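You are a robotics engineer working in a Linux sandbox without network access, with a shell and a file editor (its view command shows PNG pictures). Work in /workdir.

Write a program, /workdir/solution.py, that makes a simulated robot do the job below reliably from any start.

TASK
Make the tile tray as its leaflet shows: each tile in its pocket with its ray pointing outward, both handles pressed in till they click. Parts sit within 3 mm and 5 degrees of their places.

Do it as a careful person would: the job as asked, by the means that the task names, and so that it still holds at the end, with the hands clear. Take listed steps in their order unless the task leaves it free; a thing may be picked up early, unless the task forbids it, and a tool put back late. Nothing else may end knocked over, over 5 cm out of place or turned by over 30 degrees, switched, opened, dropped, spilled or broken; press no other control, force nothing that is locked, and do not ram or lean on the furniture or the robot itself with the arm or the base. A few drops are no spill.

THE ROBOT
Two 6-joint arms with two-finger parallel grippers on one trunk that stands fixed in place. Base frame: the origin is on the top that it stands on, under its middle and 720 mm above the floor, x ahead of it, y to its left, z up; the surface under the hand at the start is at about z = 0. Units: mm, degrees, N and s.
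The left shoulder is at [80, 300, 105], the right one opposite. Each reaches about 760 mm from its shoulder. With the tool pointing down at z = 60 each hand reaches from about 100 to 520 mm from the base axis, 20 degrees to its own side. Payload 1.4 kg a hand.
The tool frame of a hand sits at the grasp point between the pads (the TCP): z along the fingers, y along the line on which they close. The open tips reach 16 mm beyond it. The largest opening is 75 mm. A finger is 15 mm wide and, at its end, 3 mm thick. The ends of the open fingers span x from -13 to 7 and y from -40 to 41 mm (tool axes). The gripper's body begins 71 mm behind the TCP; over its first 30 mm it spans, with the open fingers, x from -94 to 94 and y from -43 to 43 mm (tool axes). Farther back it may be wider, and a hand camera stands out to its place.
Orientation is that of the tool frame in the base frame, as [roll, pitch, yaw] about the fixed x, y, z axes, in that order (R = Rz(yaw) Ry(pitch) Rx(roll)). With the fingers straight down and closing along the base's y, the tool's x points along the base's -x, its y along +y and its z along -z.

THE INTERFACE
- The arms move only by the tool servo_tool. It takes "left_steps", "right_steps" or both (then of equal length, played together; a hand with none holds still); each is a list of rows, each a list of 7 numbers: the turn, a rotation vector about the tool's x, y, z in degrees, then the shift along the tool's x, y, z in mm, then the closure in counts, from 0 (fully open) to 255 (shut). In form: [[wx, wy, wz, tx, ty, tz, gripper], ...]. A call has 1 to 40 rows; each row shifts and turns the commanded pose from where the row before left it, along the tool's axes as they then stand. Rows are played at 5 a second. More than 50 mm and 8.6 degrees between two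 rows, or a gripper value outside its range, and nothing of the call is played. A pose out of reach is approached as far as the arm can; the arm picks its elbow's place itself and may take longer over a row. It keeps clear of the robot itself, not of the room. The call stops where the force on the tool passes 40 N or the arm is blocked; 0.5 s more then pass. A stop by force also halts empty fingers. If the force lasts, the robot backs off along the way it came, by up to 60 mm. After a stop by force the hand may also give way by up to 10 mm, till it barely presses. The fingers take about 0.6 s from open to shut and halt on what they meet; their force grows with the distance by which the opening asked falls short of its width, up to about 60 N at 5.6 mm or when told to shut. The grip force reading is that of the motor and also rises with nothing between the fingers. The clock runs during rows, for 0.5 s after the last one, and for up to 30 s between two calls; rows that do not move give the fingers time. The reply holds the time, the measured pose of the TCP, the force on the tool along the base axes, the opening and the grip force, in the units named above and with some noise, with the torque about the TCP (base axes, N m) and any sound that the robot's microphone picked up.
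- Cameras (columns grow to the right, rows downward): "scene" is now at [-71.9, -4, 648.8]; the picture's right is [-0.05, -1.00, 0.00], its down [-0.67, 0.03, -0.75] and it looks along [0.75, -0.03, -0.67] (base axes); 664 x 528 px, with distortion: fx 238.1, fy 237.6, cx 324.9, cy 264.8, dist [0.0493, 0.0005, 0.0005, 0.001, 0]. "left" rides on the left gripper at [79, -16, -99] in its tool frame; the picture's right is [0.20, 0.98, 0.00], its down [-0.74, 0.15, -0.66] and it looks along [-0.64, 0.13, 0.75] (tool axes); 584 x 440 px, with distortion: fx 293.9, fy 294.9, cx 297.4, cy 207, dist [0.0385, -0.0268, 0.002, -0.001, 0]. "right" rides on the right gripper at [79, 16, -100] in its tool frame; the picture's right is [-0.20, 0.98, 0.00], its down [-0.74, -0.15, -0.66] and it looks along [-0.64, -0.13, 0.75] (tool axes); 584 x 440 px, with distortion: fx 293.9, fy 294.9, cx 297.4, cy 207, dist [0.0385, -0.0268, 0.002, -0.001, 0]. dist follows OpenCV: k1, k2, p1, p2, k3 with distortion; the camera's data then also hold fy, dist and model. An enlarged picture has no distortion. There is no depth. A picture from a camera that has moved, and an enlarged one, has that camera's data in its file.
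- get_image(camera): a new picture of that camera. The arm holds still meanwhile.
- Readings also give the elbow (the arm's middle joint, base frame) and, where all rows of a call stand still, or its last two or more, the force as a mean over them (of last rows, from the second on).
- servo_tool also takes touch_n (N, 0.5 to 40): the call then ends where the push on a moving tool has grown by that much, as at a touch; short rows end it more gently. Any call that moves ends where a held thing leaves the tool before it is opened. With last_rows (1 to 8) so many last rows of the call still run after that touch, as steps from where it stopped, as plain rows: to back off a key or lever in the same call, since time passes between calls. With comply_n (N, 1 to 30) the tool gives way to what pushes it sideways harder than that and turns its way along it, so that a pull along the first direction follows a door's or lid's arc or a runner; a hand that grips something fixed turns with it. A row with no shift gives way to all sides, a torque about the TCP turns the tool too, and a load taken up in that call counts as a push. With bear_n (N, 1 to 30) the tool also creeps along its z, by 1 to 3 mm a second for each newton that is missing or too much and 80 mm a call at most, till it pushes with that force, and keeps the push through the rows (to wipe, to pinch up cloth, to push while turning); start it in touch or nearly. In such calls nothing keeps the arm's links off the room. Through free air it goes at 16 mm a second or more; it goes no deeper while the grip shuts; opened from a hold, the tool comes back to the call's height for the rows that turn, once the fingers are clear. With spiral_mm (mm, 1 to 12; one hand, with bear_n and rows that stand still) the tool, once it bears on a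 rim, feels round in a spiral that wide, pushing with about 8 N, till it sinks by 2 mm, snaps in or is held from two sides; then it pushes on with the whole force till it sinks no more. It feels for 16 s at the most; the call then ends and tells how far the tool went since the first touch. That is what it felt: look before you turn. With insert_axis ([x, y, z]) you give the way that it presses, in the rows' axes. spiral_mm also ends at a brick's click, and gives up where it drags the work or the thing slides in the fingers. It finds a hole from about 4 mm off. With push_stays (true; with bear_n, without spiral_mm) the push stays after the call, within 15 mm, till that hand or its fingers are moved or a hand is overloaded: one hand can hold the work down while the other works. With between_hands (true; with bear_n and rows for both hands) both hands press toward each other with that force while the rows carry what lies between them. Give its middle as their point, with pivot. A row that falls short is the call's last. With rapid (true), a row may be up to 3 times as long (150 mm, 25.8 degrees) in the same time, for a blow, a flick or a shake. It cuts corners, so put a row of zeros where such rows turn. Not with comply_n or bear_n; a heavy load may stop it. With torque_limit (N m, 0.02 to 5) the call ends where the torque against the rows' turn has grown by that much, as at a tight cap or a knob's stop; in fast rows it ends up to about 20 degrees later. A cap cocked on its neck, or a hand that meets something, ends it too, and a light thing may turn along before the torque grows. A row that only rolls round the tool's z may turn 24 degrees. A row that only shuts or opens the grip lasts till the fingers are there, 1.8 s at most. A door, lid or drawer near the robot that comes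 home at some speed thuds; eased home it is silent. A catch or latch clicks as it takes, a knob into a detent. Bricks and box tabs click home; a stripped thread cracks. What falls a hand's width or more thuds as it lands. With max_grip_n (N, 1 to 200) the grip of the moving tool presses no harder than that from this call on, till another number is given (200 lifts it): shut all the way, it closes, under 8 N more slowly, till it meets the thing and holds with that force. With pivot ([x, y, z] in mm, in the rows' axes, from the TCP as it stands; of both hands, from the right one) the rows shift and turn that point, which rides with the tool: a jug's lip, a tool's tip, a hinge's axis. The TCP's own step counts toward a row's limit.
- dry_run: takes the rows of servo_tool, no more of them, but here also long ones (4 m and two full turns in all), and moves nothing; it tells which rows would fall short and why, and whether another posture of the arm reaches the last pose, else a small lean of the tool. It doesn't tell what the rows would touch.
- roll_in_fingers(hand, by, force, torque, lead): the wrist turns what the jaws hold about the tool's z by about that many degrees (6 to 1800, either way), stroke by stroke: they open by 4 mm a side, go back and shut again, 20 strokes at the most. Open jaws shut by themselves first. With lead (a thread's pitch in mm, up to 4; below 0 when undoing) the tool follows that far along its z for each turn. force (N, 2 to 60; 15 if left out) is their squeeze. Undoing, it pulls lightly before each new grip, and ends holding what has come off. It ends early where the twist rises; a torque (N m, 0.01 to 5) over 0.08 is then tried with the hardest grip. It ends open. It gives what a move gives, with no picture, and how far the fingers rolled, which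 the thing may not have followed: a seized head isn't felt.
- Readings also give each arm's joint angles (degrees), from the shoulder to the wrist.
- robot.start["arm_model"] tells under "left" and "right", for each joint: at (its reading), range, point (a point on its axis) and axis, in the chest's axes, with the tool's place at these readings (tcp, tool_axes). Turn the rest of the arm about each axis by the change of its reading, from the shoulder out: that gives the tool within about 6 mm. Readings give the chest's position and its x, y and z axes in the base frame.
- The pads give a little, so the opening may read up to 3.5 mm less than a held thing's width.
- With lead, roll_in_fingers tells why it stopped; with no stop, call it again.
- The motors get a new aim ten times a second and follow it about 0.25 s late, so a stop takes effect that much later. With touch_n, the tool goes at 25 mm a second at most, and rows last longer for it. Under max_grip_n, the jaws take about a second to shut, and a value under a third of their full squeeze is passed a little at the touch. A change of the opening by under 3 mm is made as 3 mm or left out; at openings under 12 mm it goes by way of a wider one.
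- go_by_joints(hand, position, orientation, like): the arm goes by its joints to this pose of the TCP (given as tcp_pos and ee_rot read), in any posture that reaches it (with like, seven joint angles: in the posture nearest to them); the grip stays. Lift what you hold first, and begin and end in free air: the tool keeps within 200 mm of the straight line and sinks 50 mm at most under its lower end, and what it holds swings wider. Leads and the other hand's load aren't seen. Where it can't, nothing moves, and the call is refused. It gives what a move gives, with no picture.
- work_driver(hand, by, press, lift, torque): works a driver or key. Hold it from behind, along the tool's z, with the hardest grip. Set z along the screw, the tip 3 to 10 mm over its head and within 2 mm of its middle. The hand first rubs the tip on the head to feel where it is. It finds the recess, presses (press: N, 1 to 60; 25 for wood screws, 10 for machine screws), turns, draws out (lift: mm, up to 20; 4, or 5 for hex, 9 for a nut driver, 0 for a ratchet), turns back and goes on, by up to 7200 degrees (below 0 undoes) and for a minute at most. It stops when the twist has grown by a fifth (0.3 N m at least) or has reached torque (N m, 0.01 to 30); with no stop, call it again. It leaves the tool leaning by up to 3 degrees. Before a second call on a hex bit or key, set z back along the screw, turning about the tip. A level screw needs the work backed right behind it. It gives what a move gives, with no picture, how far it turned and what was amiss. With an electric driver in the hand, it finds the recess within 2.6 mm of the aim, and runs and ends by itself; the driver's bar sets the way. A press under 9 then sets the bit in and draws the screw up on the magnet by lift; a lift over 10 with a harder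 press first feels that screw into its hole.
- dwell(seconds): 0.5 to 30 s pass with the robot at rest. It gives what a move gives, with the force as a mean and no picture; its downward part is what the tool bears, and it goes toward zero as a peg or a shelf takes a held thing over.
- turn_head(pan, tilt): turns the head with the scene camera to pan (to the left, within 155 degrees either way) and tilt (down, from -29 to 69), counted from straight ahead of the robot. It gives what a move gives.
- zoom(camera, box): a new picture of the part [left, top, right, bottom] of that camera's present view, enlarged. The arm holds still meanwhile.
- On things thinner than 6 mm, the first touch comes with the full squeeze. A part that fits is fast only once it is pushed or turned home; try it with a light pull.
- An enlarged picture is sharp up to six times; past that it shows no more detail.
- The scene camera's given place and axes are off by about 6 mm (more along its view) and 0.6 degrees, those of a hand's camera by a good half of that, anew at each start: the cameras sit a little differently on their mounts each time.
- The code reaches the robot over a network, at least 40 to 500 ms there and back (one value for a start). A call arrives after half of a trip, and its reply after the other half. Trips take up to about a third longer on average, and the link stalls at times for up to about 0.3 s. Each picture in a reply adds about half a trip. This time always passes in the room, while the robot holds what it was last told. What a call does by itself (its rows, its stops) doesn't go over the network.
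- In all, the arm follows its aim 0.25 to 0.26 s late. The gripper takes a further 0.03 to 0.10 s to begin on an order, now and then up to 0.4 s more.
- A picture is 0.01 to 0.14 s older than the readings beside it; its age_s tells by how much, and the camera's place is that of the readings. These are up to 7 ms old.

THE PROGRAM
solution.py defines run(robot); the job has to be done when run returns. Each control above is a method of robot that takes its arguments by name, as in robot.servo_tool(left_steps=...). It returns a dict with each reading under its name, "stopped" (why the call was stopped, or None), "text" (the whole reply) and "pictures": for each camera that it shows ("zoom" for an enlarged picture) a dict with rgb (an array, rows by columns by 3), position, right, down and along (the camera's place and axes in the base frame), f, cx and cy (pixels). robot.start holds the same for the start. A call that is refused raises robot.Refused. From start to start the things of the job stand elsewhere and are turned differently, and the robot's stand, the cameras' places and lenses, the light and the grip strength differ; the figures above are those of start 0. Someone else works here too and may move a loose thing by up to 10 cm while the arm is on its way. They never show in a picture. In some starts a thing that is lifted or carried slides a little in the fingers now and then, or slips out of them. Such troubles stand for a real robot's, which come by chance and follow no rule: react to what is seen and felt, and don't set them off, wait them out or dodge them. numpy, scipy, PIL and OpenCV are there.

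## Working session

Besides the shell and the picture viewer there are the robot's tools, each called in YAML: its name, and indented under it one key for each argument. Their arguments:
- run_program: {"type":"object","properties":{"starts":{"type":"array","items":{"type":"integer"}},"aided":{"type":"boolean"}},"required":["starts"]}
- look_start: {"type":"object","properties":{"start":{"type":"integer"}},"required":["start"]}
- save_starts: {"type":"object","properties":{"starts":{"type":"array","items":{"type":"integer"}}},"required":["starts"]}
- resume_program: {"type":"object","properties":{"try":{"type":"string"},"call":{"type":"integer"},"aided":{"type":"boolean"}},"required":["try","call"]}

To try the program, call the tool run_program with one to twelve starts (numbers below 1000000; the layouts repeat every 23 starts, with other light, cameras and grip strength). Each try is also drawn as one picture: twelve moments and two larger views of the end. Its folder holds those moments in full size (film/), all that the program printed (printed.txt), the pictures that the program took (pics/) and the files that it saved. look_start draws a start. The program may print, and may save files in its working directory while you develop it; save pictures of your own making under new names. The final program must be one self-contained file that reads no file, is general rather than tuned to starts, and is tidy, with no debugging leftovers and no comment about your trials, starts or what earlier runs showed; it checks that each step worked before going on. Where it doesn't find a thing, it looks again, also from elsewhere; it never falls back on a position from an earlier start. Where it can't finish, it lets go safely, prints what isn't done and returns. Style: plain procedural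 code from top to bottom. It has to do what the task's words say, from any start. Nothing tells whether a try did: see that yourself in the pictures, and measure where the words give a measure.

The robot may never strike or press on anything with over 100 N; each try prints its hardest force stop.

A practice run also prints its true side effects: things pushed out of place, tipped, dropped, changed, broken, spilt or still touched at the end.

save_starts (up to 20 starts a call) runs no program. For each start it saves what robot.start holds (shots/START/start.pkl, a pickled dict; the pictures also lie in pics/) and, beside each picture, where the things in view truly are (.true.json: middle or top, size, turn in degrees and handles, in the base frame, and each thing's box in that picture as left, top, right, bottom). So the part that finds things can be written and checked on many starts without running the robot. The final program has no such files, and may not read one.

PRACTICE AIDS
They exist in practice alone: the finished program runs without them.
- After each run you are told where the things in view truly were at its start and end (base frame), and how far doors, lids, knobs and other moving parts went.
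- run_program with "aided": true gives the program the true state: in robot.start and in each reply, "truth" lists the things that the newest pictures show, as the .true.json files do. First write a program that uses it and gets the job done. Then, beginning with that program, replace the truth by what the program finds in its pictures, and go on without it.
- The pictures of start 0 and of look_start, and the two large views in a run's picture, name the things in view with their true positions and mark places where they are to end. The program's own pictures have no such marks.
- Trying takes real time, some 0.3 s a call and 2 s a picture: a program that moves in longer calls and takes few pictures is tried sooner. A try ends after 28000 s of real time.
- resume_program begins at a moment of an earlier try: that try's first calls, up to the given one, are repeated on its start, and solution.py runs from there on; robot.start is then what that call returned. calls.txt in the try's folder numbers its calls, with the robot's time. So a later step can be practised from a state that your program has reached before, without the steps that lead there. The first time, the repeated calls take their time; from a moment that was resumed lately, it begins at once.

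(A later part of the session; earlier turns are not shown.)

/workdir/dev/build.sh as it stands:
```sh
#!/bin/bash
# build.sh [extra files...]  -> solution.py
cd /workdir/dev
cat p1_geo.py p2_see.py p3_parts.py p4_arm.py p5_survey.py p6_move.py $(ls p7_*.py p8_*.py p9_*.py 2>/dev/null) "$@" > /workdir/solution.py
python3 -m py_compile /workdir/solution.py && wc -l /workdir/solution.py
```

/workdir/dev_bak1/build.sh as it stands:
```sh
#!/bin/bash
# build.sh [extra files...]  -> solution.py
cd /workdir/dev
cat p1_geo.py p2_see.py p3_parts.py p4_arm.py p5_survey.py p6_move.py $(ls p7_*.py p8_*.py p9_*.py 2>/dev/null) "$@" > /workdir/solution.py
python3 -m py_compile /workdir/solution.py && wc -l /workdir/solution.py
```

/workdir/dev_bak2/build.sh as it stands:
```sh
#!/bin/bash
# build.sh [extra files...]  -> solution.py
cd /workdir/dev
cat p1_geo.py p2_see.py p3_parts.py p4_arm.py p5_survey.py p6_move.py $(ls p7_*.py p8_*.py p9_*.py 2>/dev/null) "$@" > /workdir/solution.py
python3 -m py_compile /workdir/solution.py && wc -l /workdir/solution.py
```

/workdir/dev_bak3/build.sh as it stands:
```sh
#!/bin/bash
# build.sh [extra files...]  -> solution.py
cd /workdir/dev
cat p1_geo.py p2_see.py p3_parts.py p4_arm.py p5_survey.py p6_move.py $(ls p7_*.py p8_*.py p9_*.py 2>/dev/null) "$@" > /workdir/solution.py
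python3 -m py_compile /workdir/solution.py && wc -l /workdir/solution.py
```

run_program:
  starts: [208,211]
  aided: true

```text
start 208: the program ran to its end; ended at 392 s after 194 calls; force stops 0; side effects: none; picture: runs/036_start208/film.png
truly, at the start (base frame, mm): teal tile middle [463.0, 465.0, 15.0], turned 99.0 degrees; purple tile middle [281.0, -464.0, 15.0], turned -105.0 degrees; green tile middle [366.0, -292.0, 15.0], turned 86.0 degrees; yellow tile middle [386.0, 480.0, 12.0], turned -178.0 degrees; pink tile middle [240.0, -182.0, 5.0], turned 172.0 degrees; white tile middle [466.0, 376.0, 15.0], turned -106.0 degrees; orange tile middle [371.0, -420.0, 15.0], turned 164.0 degrees; red tile middle [344.0, 319.0, 15.0], turned -14.0 degrees; tray handle middle [470.0, 230.0, 33.0], turned 0.0 degrees; tray handle middle [485.0, 46.0, 16.0], turned -27.0 degrees; tile work board middle [355.0, 245.0, 11.0], turned -90.0 degrees; tile parts board middle [391.0, -385.0, 5.0], turned -89.0 degrees; tray frame middle [310.0, 147.0, 17.0], turned -90.0 degrees; tile tray leaflet middle [640.0, 10.0, 133.0], turned -90.0 degrees
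truly, at the end (base frame, mm): teal tile middle [463.0, 465.0, 15.0], turned 99.0 degrees; blue tile middle [243.0, 473.0, 14.0], turned -162.0 degrees; purple tile middle [281.0, -464.0, 15.0], turned -105.0 degrees; green tile middle [311.0, 200.0, 24.0], turned -90.0 degrees; yellow tile middle [310.0, 146.0, 24.0], turned 90.0 degrees; pink tile middle [240.0, -182.0, 5.0], turned 172.0 degrees; white tile middle [466.0, 376.0, 15.0], turned -106.0 degrees; orange tile middle [258.0, 146.0, 24.0], turned -90.0 degrees; red tile middle [344.0, 319.0, 15.0], turned -14.0 degrees; tray handle middle [470.0, 230.0, 33.0], turned 0.0 degrees; tray handle middle [485.0, 46.0, 16.0], turned -26.0 degrees; tile parts board middle [391.0, -385.0, 5.0], turned -89.0 degrees
yellow True 132.9 loose: ['blue', 'first handle', 'green', 'orange', 'pink', 'purple', 'red', 'second handle', 'teal', 'white']
forced failure of blue
orange True 266.0 loose: ['blue', 'first handle', 'green', 'pink', 'purple', 'red', 'second handle', 'teal', 'white']
green True 370.6 loose: ['blue', 'first handle', 'purple', 'red', 'second handle', 'teal', 'white']
Stopped: 'pink'
Not in place: blue, pink, teal, purple, white, red, first handle, second handle

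start 211: the program ran to its end; ended at 1022 s after 651 calls; force stops 0; side effects: none; picture: runs/036_start211/film.png
truly, at the start (base frame, mm): teal tile middle [224.0, 582.0, 12.0], turned 5.0 degrees; blue tile middle [384.0, 579.0, 13.0], turned -154.0 degrees; purple tile middle [463.0, -233.0, 15.0], turned -171.0 degrees; green tile middle [284.0, -245.0, 15.0], turned 143.0 degrees; yellow tile middle [516.0, 513.0, 13.0], turned -104.0 degrees; pink tile middle [390.0, -160.0, 15.0], turned 60.0 degrees; white tile middle [365.0, 445.0, 15.0], turned 3.0 degrees; orange tile middle [461.0, -153.0, 15.0], turned 82.0 degrees; red tile middle [276.0, 430.0, 15.0], turned -18.0 degrees; tray handle middle [452.0, 191.0, 23.0], turned -125.0 degrees; tray handle middle [399.0, 26.0, 6.0], turned -148.0 degrees; tile parts board middle [343.0, -253.0, 5.0], turned -100.0 degrees; tile work board middle [355.0, 345.0, 11.0], turned -90.0 degrees; tray frame middle [310.0, 247.0, 17.0], turned -90.0 degrees; order tray middle [430.0, 980.0, 195.0], turned -90.0 degrees
truly, at the end (base frame, mm): teal tile middle [363.0, 300.0, 24.0], turned -90.0 degrees; blue tile middle [364.0, 248.0, 24.0], turned -90.0 degrees; purple tile middle [363.0, 193.0, 24.0], turned -90.0 degrees; green tile middle [311.0, 299.0, 24.0], turned -90.0 degrees; yellow tile middle [310.0, 247.0, 24.0], turned -180.0 degrees; pink tile middle [311.0, 194.0, 24.0], turned -90.0 degrees; white tile middle [257.0, 300.0, 24.0], turned -90.0 degrees; orange tile middle [258.0, 246.0, 24.0], turned -90.0 degrees; red tile middle [258.0, 193.0, 24.0], turned -90.0 degrees; tray handle middle [310.0, 345.0, 36.0], turned -90.0 degrees; tray handle middle [311.0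, 149.0, 36.0], turned -89.0 degrees; tile parts board middle [343.0, -253.0, 5.0], turned -100.0 degrees
yellow True 164.8 loose: ['blue', 'first handle', 'green', 'orange', 'pink', 'purple', 'red', 'second handle', 'teal', 'white']
forced failure of blue
orange True 272.5 loose: ['blue', 'first handle', 'green', 'pink', 'purple', 'red', 'second handle', 'teal', 'white']
green True 392.2 loose: ['blue', 'first handle', 'pink', 'purple', 'red', 'second handle', 'teal', 'white']
planted white on pink
pink True 507.5 loose: ['blue', 'first handle', 'purple', 'red', 'second handle', 'teal', 'white']
blue True 540.8 loose: ['first handle', 'purple', 'red', 'second handle', 'teal', 'white']
teal mapped on red, red forgotten
teal True 596.9 loose: ['first handle', 'purple', 'red', 'second handle', 'white']
planted handle on purple
purple True 683.0 loose: ['red', 'second handle', 'white']
white True 715.8 loose: ['red', 'second handle']
red True 748.0 loose: ['second handle']
first handle True 903.2 loose: ['second handle']
second handle True 983.5 loose: []
The tray is finished.
```

```bash
cd /workdir/dev; ./build.sh; python3 /tmp/lint.py | head -1; mkdir -p ../dev_bak8; cp p[0-9]_*.py ../dev_bak8/; cd ..; grep -cE "pickle|truth|dbg|Spy|planted|forced" solution.py; tail -5 solution.py
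```

```text
1852 /workdir/solution.py
unused globals ['run'] dups []
0
    for hand in SIDES:
        park(hand)
    robot.turn_head(pan=30, tilt=50)
    missing = [name for name in (*POCKETS, *HANDLES) if name not in placed]
    print('Not in place: ' + ', '.join(missing) if missing else 'The tray is finished.')
```

run_program:
  starts: [208,212,213,214,215,216,217,218,219,220,221,222]
  aided: false

```text
start 208: the program ran to its end; ended at 1114 s after 636 calls; force stops 0; side effects: none; picture: runs/037_start208/film.png
truly, at the start (base frame, mm): teal tile middle [463.0, 465.0, 15.0], turned 99.0 degrees; purple tile middle [281.0, -464.0, 15.0], turned -105.0 degrees; green tile middle [366.0, -292.0, 15.0], turned 86.0 degrees; yellow tile middle [386.0, 480.0, 12.0], turned -178.0 degrees; pink tile middle [240.0, -182.0, 5.0], turned 172.0 degrees; white tile middle [466.0, 376.0, 15.0], turned -106.0 degrees; orange tile middle [371.0, -420.0, 15.0], turned 164.0 degrees; red tile middle [344.0, 319.0, 15.0], turned -14.0 degrees; tray handle middle [470.0, 230.0, 33.0], turned 0.0 degrees; tray handle middle [485.0, 46.0, 16.0], turned -27.0 degrees; tile work board middle [355.0, 245.0, 11.0], turned -90.0 degrees; tile parts board middle [391.0, -385.0, 5.0], turned -89.0 degrees; tray frame middle [310.0, 147.0, 17.0], turned -90.0 degrees; tile tray leaflet middle [640.0, 10.0, 133.0], turned -90.0 degrees
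truly, at the end (base frame, mm): teal tile middle [364.0, 200.0, 24.0], turned -90.0 degrees; blue tile middle [363.0, 147.0, 24.0], turned -90.0 degrees; purple tile middle [363.0, 94.0, 24.0], turned -90.0 degrees; green tile middle [311.0, 200.0, 24.0], turned -90.0 degrees; yellow tile middle [310.0, 147.0, 24.0], turned 90.0 degrees; pink tile middle [310.0, 95.0, 24.0], turned -90.0 degrees; white tile middle [257.0, 201.0, 24.0], turned -90.0 degrees; orange tile middle [257.0, 148.0, 24.0], turned -90.0 degrees; red tile middle [258.0, 94.0, 24.0], turned -90.0 degrees; tray handle middle [310.0, 49.0, 36.0], turned -90.0 degrees; tray handle middle [311.0, 245.0, 36.0], turned 90.0 degrees; tile parts board middle [391.0, -385.0, 5.0], turned -89.0 degrees
Slipped from the left hand: yellow
The tray is finished.

start 212: the program ran to its end; ended at 958 s after 618 calls; force stops 0; side effects: none; picture: runs/037_start212/film.png
truly, at the start (base frame, mm): teal tile middle [445.0, 334.0, 15.0], turned 2.0 degrees; blue tile middle [348.0, 481.0, 12.0], turned 93.0 degrees; purple tile middle [352.0, -245.0, 15.0], turned 88.0 degrees; green tile middle [433.0, -345.0, 15.0], turned -89.0 degrees; yellow tile middle [464.0, 422.0, 15.0], turned -93.0 degrees; pink tile middle [225.0, -221.0, 15.0], turned 1.0 degrees; white tile middle [523.0, 268.0, 12.0], turned -132.0 degrees; orange tile middle [456.0, -236.0, 15.0], turned -162.0 degrees; red tile middle [299.0, 343.0, 15.0], turned -30.0 degrees; tray handle middle [426.0, 139.0, 16.0], turned 174.0 degrees; tray handle middle [481.0, -91.0, 6.0], turned 5.0 degrees; tile work board middle [355.0, 245.0, 11.0], turned -90.0 degrees; tile parts board middle [337.0, -326.0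, 5.0], turned -92.0 degrees; tray frame middle [310.0, 147.0, 17.0], turned -90.0 degrees; tile tray leaflet middle [640.0, 10.0, 133.0], turned -90.0 degrees
truly, at the end (base frame, mm): teal tile middle [363.0, 200.0, 24.0], turned -90.0 degrees; blue tile middle [363.0, 148.0, 24.0], turned -90.0 degrees; purple tile middle [363.0, 93.0, 24.0], turned -90.0 degrees; green tile middle [309.0, 199.0, 24.0], turned -90.0 degrees; yellow tile middle [310.0, 146.0, 24.0], turned -180.0 degrees; pink tile middle [310.0, 94.0, 24.0], turned -90.0 degrees; white tile middle [257.0, 200.0, 24.0], turned -90.0 degrees; orange tile middle [258.0, 146.0, 24.0], turned -90.0 degrees; red tile middle [258.0, 92.0, 24.0], turned -90.0 degrees; tray handle middle [311.0, 49.0, 36.0], turned -90.0 degrees; tray handle middle [310.0, 245.0, 36.0], turned -90.0 degrees; tile parts board middle [337.0, -326.0, 5.0], turned -92.0 degrees
Slipped from the left hand: blue
The tray is finished.

start 213: the program ran to its end; ended at 885 s after 556 calls; force stops 0; side effects: none; picture: runs/037_start213/film.png
truly, at the start (base frame, mm): teal tile middle [242.0, 635.0, 11.0], turned -97.0 degrees; blue tile middle [330.0, 565.0, 15.0], turned -177.0 degrees; purple tile middle [231.0, -287.0, 15.0], turned 107.0 degrees; green tile middle [212.0, -171.0, 15.0], turned -71.0 degrees; yellow tile middle [412.0, 478.0, 15.0], turned 167.0 degrees; pink tile middle [165.0, -24.0, 10.0], turned -23.0 degrees; white tile middle [466.0, 589.0, 14.0], turned 126.0 degrees; orange tile middle [422.0, -140.0, 15.0], turned 97.0 degrees; red tile middle [248.0, 458.0, 15.0], turned -87.0 degrees; tray handle middle [415.0, 317.0, 16.0], turned 86.0 degrees; tray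 handle middle [378.0, 71.0, 6.0], turned 179.0 degrees; tile parts board middle [306.0, -206.0, 5.0], turned -91.0 degrees; tile work board middle [305.0, 395.0, 11.0], turned -90.0 degrees; tray frame middle [260.0, 297.0, 17.0], turned -90.0 degrees
truly, at the end (base frame, mm): teal tile middle [312.0, 350.0, 24.0], turned -90.0 degrees; blue tile middle [313.0, 299.0, 24.0], turned -90.0 degrees; purple tile middle [312.0, 244.0, 24.0], turned -90.0 degrees; green tile middle [259.0, 350.0, 24.0], turned -90.0 degrees; yellow tile middle [259.0, 298.0, 24.0], turned 90.0 degrees; pink tile middle [260.0, 245.0, 24.0], turned -90.0 degrees; white tile middle [206.0, 350.0, 24.0], turned -90.0 degrees; orange tile middle [207.0, 297.0, 24.0], turned -90.0 degrees; red tile middle [206.0, 245.0, 24.0], turned -90.0 degrees; tray handle middle [260.0, 200.0, 36.0], turned -90.0 degrees; tray handle middle [259.0, 396.0, 36.0], turned -90.0 degrees; tile parts board middle [306.0, -206.0, 5.0], turned -91.0 degrees
The tray is finished.

start 214: the program ran to its end; ended at 1067 s after 618 calls; force stops 0; side effects: none; picture: runs/037_start214/film.png
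truly, at the start (base frame, mm): teal tile middle [299.0, 563.0, 15.0], turned 113.0 degrees; blue tile middle [423.0, 567.0, 15.0], turned -145.0 degrees; purple tile middle [308.0, -160.0, 15.0], turned 106.0 degrees; green tile middle [265.0, -295.0, 15.0], turned -50.0 degrees; yellow tile middle [451.0, 417.0, 15.0], turned -114.0 degrees; pink tile middle [499.0, -141.0, 15.0], turned 78.0 degrees; white tile middle [380.0, 430.0, 15.0], turned 92.0 degrees; orange tile middle [399.0, -282.0, 15.0], turned 172.0 degrees; red tile middle [318.0, 404.0, 15.0], turned 91.0 degrees; tray handle middle [429.0, 203.0, 16.0], turned 175.0 degrees; tray handle middle [441.0, 19.0, 6.0], turned -60.0 degrees; tile work board middle [355.0, 345.0, 11.0], turned -90.0 degrees; tile parts board middle [372.0, -240.0, 5.0], turned -89.0 degrees; tray frame middle [310.0, 247.0, 17.0], turned -90.0 degrees; tile tray leaflet middle [647.0, 116.0, 133.0], turned -90.0 degrees
truly, at the end (base frame, mm): teal tile middle [364.0, 300.0, 24.0], turned -90.0 degrees; blue tile middle [364.0, 247.0, 24.0], turned -90.0 degrees; purple tile middle [364.0, 194.0, 24.0], turned -90.0 degrees; green tile middle [312.0, 299.0, 24.0], turned -90.0 degrees; yellow tile middle [311.0, 247.0, 24.0], turned -180.0 degrees; pink tile middle [312.0, 194.0, 24.0], turned -90.0 degrees; white tile middle [257.0, 299.0, 24.0], turned -90.0 degrees; orange tile middle [259.0, 246.0, 24.0], turned -90.0 degrees; red tile middle [257.0, 194.0, 24.0], turned -90.0 degrees; tray handle middle [311.0, 149.0, 36.0], turned -90.0 degrees; tray handle middle [311.0, 345.0, 36.0], turned -90.0 degrees; tile parts board middle [372.0, -240.0, 5.0], turned -89.0 degrees
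Slipped from the left hand: white
The tray is finished.

start 215: the program ran to its end; ended at 924 s after 606 calls; force stops 0; side effects: none; picture: runs/037_start215/film.png
truly, at the start (base frame, mm): teal tile middle [295.0, 515.0, 15.0], turned -94.0 degrees; blue tile middle [387.0, 533.0, 15.0], turned 96.0 degrees; purple tile middle [378.0, -311.0, 15.0], turned 158.0 degrees; green tile middle [324.0, -147.0, 15.0], turned -9.0 degrees; yellow tile middle [485.0, 523.0, 15.0], turned 20.0 degrees; pink tile middle [459.0, -156.0, 15.0], turned 116.0 degrees; white tile middle [345.0, 436.0, 15.0], turned 29.0 degrees; orange tile middle [477.0, -269.0, 15.0], turned 54.0 degrees; red tile middle [501.0, 443.0, 15.0], turned -51.0 degrees; tray handle middle [401.0, 50.0, 6.0], turned 129.0 degrees; tray handle middle [501.0, 407.0, 16.0], turned 66.0 degrees; tile parts board middle [375.0, -240.0, 5.0], turned -90.0 degrees; tile work board middle [355.0, 345.0, 11.0], turned -90.0 degrees; tray frame middle [310.0, 247.0, 17.0], turned -90.0 degrees
truly, at the end (base frame, mm): teal tile middle [363.0, 301.0, 24.0], turned -90.0 degrees; blue tile middle [363.0, 248.0, 24.0], turned -90.0 degrees; purple tile middle [364.0, 194.0, 24.0], turned -90.0 degrees; green tile middle [311.0, 300.0, 24.0], turned -90.0 degrees; yellow tile middle [309.0, 247.0, 24.0], turned 0.0 degrees; pink tile middle [310.0, 195.0, 24.0], turned -90.0 degrees; white tile middle [257.0, 300.0, 24.0], turned -90.0 degrees; orange tile middle [258.0, 248.0, 24.0], turned -90.0 degrees; red tile middle [258.0, 193.0, 24.0], turned -90.0 degrees; tray handle middle [310.0, 345.0, 36.0], turned -90.0 degrees; tray handle middle [311.0, 149.0, 36.0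], turned -89.0 degrees; tile parts board middle [375.0, -240.0, 5.0], turned -90.0 degrees
The tray is finished.

start 216: the program ran to its end; ended at 868 s after 591 calls; force stops 0; side effects: none; picture: runs/037_start216/film.png
truly, at the start (base frame, mm): teal tile middle [283.0, 386.0, 15.0], turned 99.0 degrees; blue tile middle [394.0, 357.0, 15.0], turned 151.0 degrees; purple tile middle [216.0, -236.0, 15.0], turned -2.0 degrees; green tile middle [478.0, -238.0, 15.0], turned 13.0 degrees; yellow tile middle [492.0, 482.0, 12.0], turned -137.0 degrees; pink tile middle [331.0, -233.0, 15.0], turned -176.0 degrees; white tile middle [498.0, 348.0, 15.0], turned -112.0 degrees; orange tile middle [400.0, -375.0, 15.0], turned -159.0 degrees; red tile middle [271.0, 303.0, 15.0], turned -83.0 degrees; tray handle middle [452.0, 189.0, 16.0], turned -155.0 degrees; tray handle middle [462.0, -55.0, 6.0], turned 111.0 degrees; tile parts board middle [359.0, -319.0, 5.0], turned -91.0 degrees; tile work board middle [355.0, 245.0, 11.0], turned -90.0 degrees; tray frame middle [310.0, 147.0, 17.0], turned -90.0 degrees; tile tray leaflet middle [640.0, 10.0, 133.0], turned -90.0 degrees
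truly, at the end (base frame, mm): teal tile middle [364.0, 200.0, 24.0], turned -90.0 degrees; blue tile middle [364.0, 148.0, 24.0], turned -90.0 degrees; purple tile middle [363.0, 93.0, 24.0], turned -90.0 degrees; green tile middle [309.0, 200.0, 24.0], turned -90.0 degrees; yellow tile middle [310.0, 147.0, 24.0], turned -180.0 degrees; pink tile middle [312.0, 94.0, 24.0], turned -90.0 degrees; white tile middle [257.0, 200.0, 24.0], turned -90.0 degrees; orange tile middle [258.0, 146.0, 24.0], turned -90.0 degrees; red tile middle [257.0, 94.0, 24.0], turned -90.0 degrees; tray handle middle [310.0, 245.0, 36.0], turned 91.0 degrees; tray handle middle [311.0, 49.0, 36.0], turned -90.0 degrees; tile parts board middle [359.0, -319.0, 5.0], turned -91.0 degrees
The tray is finished.

start 217: the program ran to its end; ended at 1129 s after 621 calls; force stops 0; side effects: none; picture: runs/037_start217/film.png
truly, at the start (base frame, mm): blue tile middle [367.0, 513.0, 15.0], turned 36.0 degrees; purple tile middle [507.0, -265.0, 15.0], turned 48.0 degrees; green tile middle [462.0, -397.0, 15.0], turned -159.0 degrees; yellow tile middle [498.0, 379.0, 15.0], turned 153.0 degrees; pink tile middle [278.0, -196.0, 15.0], turned -8.0 degrees; white tile middle [361.0, 403.0, 15.0], turned -93.0 degrees; orange tile middle [382.0, -396.0, 15.0], turned -100.0 degrees; red tile middle [281.0, 373.0, 15.0], turned -43.0 degrees; tray handle middle [460.0, 239.0, 16.0], turned 38.0 degrees; tray handle middle [467.0, -5.0, 6.0], turned 57.0 degrees; tile work board middle [355.0, 295.0, 11.0], turned -90.0 degrees; tile parts board middle [403.0, -334.0, 5.0], turned -93.0 degrees; tray frame middle [310.0, 197.0, 17.0], turned -90.0 degrees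; tile tray leaflet middle [640.0, 60.0, 133.0], turned -90.0 degrees
truly, at the end (base frame, mm): teal tile middle [363.0, 251.0, 24.0], turned -90.0 degrees; blue tile middle [363.0, 198.0, 24.0], turned -90.0 degrees; purple tile middle [363.0, 144.0, 24.0], turned -90.0 degrees; green tile middle [310.0, 250.0, 24.0], turned -90.0 degrees; yellow tile middle [311.0, 197.0, 24.0], turned 90.0 degrees; pink tile middle [310.0, 144.0, 24.0], turned -90.0 degrees; white tile middle [257.0, 251.0, 24.0], turned -90.0 degrees; orange tile middle [257.0, 198.0, 24.0], turned -90.0 degrees; red tile middle [258.0, 144.0, 24.0], turned -90.0 degrees; tray handle middle [310.0, 295.0, 36.0], turned -90.0 degrees; tray handle middle [310.0, 99.0, 36.0], turned -90.0 degrees; tile parts board middle [403.0, -334.0, 5.0], turned -93.0 degrees
The tray is finished.

start 218: the program ran to its end; ended at 849 s after 567 calls; force stops 0; side effects: none; picture: runs/037_start218/film.png
truly, at the start (base frame, mm): teal tile middle [276.0, 518.0, 15.0], turned 73.0 degrees; blue tile middle [385.0, 586.0, 11.0], turned -9.0 degrees; purple tile middle [405.0, -197.0, 15.0], turned 11.0 degrees; green tile middle [329.0, -255.0, 15.0], turned -93.0 degrees; yellow tile middle [504.0, 443.0, 15.0], turned 31.0 degrees; pink tile middle [459.0, -115.0, 15.0], turned -7.0 degrees; white tile middle [469.0, 525.0, 15.0], turned 175.0 degrees; orange tile middle [320.0, -179.0, 15.0], turned -57.0 degrees; red tile middle [339.0, 426.0, 15.0], turned -55.0 degrees; tray handle middle [492.0, 228.0, 16.0], turned -132.0 degrees; tray handle middle [429.0, 41.0, 6.0], turned 68.0 degrees; tile parts board middle [362.0, -186.0, 5.0], turned -87.0 degrees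; tile work board middle [355.0, 345.0, 11.0], turned -90.0 degrees; tray frame middle [310.0, 247.0, 17.0], turned -90.0 degrees; order tray middle [430.0, 980.0, 195.0], turned -90.0 degrees
truly, at the end (base frame, mm): teal tile middle [364.0, 300.0, 24.0], turned -90.0 degrees; blue tile middle [363.0, 248.0, 24.0], turned -90.0 degrees; purple tile middle [362.0, 195.0, 24.0], turned -90.0 degrees; green tile middle [311.0, 300.0, 24.0], turned -90.0 degrees; yellow tile middle [310.0, 248.0, 24.0], turned 0.0 degrees; pink tile middle [309.0, 195.0, 24.0], turned -90.0 degrees; white tile middle [257.0, 301.0, 24.0], turned -90.0 degrees; orange tile middle [258.0, 249.0, 24.0], turned -90.0 degrees; red tile middle [257.0, 194.0, 24.0], turned -90.0 degrees; tray handle middle [311.0, 345.0, 36.0], turned -90.0 degrees; tray handle middle [310.0, 149.0, 36.0], turned -90.0 degrees; tile parts board middle [362.0, -186.0, 5.0], turned -87.0 degrees
The tray is finished.

start 219: the program ran to its end; ended at 749 s after 521 calls; force stops 0; side effects: none; picture: runs/037_start219/film.png
truly, at the start (base frame, mm): teal tile middle [295.0, 415.0, 15.0], turned -94.0 degrees; blue tile middle [381.0, 467.0, 15.0], turned -29.0 degrees; purple tile middle [484.0, -400.0, 15.0], turned -153.0 degrees; green tile middle [278.0, -406.0, 15.0], turned 101.0 degrees; yellow tile middle [460.0, 345.0, 15.0], turned -115.0 degrees; pink tile middle [458.0, -309.0, 15.0], turned 160.0 degrees; white tile middle [380.0, 330.0, 15.0], turned 92.0 degrees; orange tile middle [241.0, -234.0, 15.0], turned 59.0 degrees; red tile middle [295.0, 330.0, 15.0], turned 3.0 degrees; tray handle middle [470.0, 119.0, 31.0], turned 51.0 degrees; tray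 handle middle [456.0, -96.0, 6.0], turned -4.0 degrees; tile work board middle [355.0, 245.0, 11.0], turned -90.0 degrees; tile parts board middle [372.0, -388.0, 5.0], turned -92.0 degrees; tray frame middle [310.0, 147.0, 17.0], turned -90.0 degrees; tile tray leaflet middle [648.0, 1.0, 133.0], turned -90.0 degrees
truly, at the end (base frame, mm): teal tile middle [363.0, 201.0, 24.0], turned -90.0 degrees; blue tile middle [363.0, 148.0, 24.0], turned -90.0 degrees; purple tile middle [363.0, 94.0, 24.0], turned -90.0 degrees; green tile middle [311.0, 200.0, 24.0], turned -90.0 degrees; yellow tile middle [310.0, 147.0, 24.0], turned 180.0 degrees; pink tile middle [309.0, 95.0, 24.0], turned -90.0 degrees; white tile middle [257.0, 200.0, 24.0], turned -91.0 degrees; orange tile middle [258.0, 149.0, 24.0], turned -90.0 degrees; red tile middle [258.0, 94.0, 24.0], turned -90.0 degrees; tray handle middle [310.0, 49.0, 36.0], turned 90.0 degrees; tray handle middle [311.0, 245.0, 36.0], turned -91.0 degrees; tile parts board middle [372.0, -388.0, 5.0], turned -92.0 degrees
The tray is finished.

start 220: the program ran to its end; ended at 1112 s after 609 calls; force stops 0; side effects: none; picture: runs/037_start220/film.png
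truly, at the start (base frame, mm): teal tile middle [307.0, 480.0, 15.0], turned -35.0 degrees; blue tile middle [504.0, 573.0, 14.0], turned 160.0 degrees; purple tile middle [454.0, -184.0, 15.0], turned 42.0 degrees; green tile middle [168.0, -150.0, 12.0], turned 144.0 degrees; yellow tile middle [494.0, 474.0, 15.0], turned -174.0 degrees; pink tile middle [242.0, -333.0, 15.0], turned 122.0 degrees; white tile middle [412.0, 564.0, 15.0], turned 136.0 degrees; orange tile middle [329.0, -276.0, 15.0], turned -147.0 degrees; red tile middle [450.0, 406.0, 15.0], turned 170.0 degrees; tray handle middle [514.0, 221.0, 15.0], turned 4.0 degrees; tray handle middle [383.0, 103.0, 10.0], turned -90.0 degrees; tile parts board middle [335.0, -248.0, 5.0], turned -90.0 degrees; tile work board middle [355.0, 345.0, 11.0], turned -90.0 degrees; tray frame middle [310.0, 247.0, 17.0], turned -90.0 degrees; order tray middle [430.0, 980.0, 195.0], turned -90.0 degrees
truly, at the end (base frame, mm): teal tile middle [362.0, 301.0, 24.0], turned -90.0 degrees; blue tile middle [363.0, 249.0, 24.0], turned -90.0 degrees; purple tile middle [362.0, 194.0, 24.0], turned -90.0 degrees; green tile middle [310.0, 301.0, 24.0], turned -90.0 degrees; yellow tile middle [310.0, 248.0, 24.0], turned 180.0 degrees; pink tile middle [309.0, 195.0, 24.0], turned -90.0 degrees; white tile middle [256.0, 301.0, 24.0], turned -90.0 degrees; orange tile middle [258.0, 249.0, 24.0], turned -90.0 degrees; red tile middle [257.0, 194.0, 24.0], turned -90.0 degrees; tray handle middle [310.0, 150.0, 36.0], turned -90.0 degrees; tray handle middle [310.0, 346.0, 36.0], turned -90.0 degrees; tile parts board middle [335.0, -248.0, 5.0], turned -90.0 degrees
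The tray is finished.

start 221: the program ran to its end; ended at 1044 s after 639 calls; force stops 0; side effects: none; picture: runs/037_start221/film.png
truly, at the start (base frame, mm): teal tile middle [340.0, 451.0, 15.0], turned 158.0 degrees; blue tile middle [426.0, 468.0, 15.0], turned -77.0 degrees; purple tile middle [269.0, -387.0, 15.0], turned 153.0 degrees; green tile middle [455.0, -361.0, 15.0], turned -129.0 degrees; yellow tile middle [510.0, 476.0, 14.0], turned -154.0 degrees; pink tile middle [352.0, -418.0, 15.0], turned 127.0 degrees; white tile middle [463.0, 327.0, 15.0], turned 165.0 degrees; orange tile middle [477.0, -227.0, 15.0], turned -39.0 degrees; red tile middle [261.0, 318.0, 15.0], turned 141.0 degrees; tray handle middle [497.0, 224.0, 22.0], turned 180.0 degrees; tray handle middle [452.0, 12.0, 14.0], turned -98.0 degrees; tile parts board middle [350.0, -341.0, 5.0], turned -92.0 degrees; tile work board middle [355.0, 245.0, 11.0], turned -90.0 degrees; tile tray leaflet middle [648.0, 22.0, 133.0], turned -90.0 degrees; order tray middle [430.0, 880.0, 195.0], turned -90.0 degrees; tray frame middle [310.0, 147.0, 17.0], turned -90.0 degrees
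truly, at the end (base frame, mm): teal tile middle [363.0, 201.0, 24.0], turned -90.0 degrees; blue tile middle [361.0, 149.0, 24.0], turned -90.0 degrees; purple tile middle [362.0, 94.0, 24.0], turned -90.0 degrees; green tile middle [308.0, 200.0, 24.0], turned -90.0 degrees; yellow tile middle [309.0, 148.0, 24.0], turned -180.0 degrees; pink tile middle [309.0, 95.0, 24.0], turned -90.0 degrees; white tile middle [256.0, 202.0, 24.0], turned -90.0 degrees; orange tile middle [256.0, 149.0, 24.0], turned -90.0 degrees; red tile middle [256.0, 95.0, 24.0], turned -90.0 degrees; tray handle middle [309.0, 50.0, 36.0], turned 90.0 degrees; tray handle middle [309.0, 246.0, 36.0], turned -90.0 degrees; tile parts board middle [350.0, -341.0, 5.0], turned -92.0 degrees
Slipped from the right hand: pink
The tray is finished.

start 222: the program ran to its end; ended at 848 s after 542 calls; force stops 0; side effects: none; picture: runs/037_start222/film.png
truly, at the start (base frame, mm): teal tile middle [310.0, 507.0, 15.0], turned -175.0 degrees; blue tile middle [475.0, 502.0, 15.0], turned 174.0 degrees; purple tile middle [309.0, -345.0, 15.0], turned -116.0 degrees; green tile middle [503.0, -231.0, 15.0], turned 176.0 degrees; yellow tile middle [519.0, 425.0, 13.0], turned -137.0 degrees; pink tile middle [337.0, -191.0, 15.0], turned -20.0 degrees; white tile middle [387.0, 454.0, 15.0], turned 62.0 degrees; orange tile middle [467.0, -290.0, 15.0], turned 176.0 degrees; red tile middle [261.0, 401.0, 15.0], turned 114.0 degrees; tray handle middle [476.0, 256.0, 31.0], turned 56.0 degrees; tray handle middle [332.0, 33.0, 6.0], turned -85.0 degrees; tile parts board middle [368.0, -303.0, 5.0], turned -93.0 degrees; order tray middle [430.0, 930.0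, 195.0], turned -90.0 degrees; tile work board middle [355.0, 295.0, 11.0], turned -90.0 degrees
truly, at the end (base frame, mm): teal tile middle [364.0, 250.0, 24.0], turned -90.0 degrees; blue tile middle [364.0, 198.0, 24.0], turned -90.0 degrees; purple tile middle [363.0, 144.0, 24.0], turned -90.0 degrees; green tile middle [312.0, 250.0, 24.0], turned -90.0 degrees; yellow tile middle [310.0, 197.0, 24.0], turned -180.0 degrees; pink tile middle [312.0, 145.0, 24.0], turned -90.0 degrees; white tile middle [257.0, 250.0, 24.0], turned -90.0 degrees; orange tile middle [258.0, 197.0, 24.0], turned -90.0 degrees; red tile middle [257.0, 144.0, 24.0], turned -90.0 degrees; tray handle middle [311.0, 100.0, 36.0], turned 90.0 degrees; tray handle middle [311.0, 296.0, 36.0], turned -90.0 degrees; tile parts board middle [368.0, -303.0, 5.0], turned -93.0 degrees
The tray is finished.
```

```bash
cd /workdir; cmp solution.py runs/037_start222/solution.py && echo same; cp solution.py solution_037.py
```

```text
same
```

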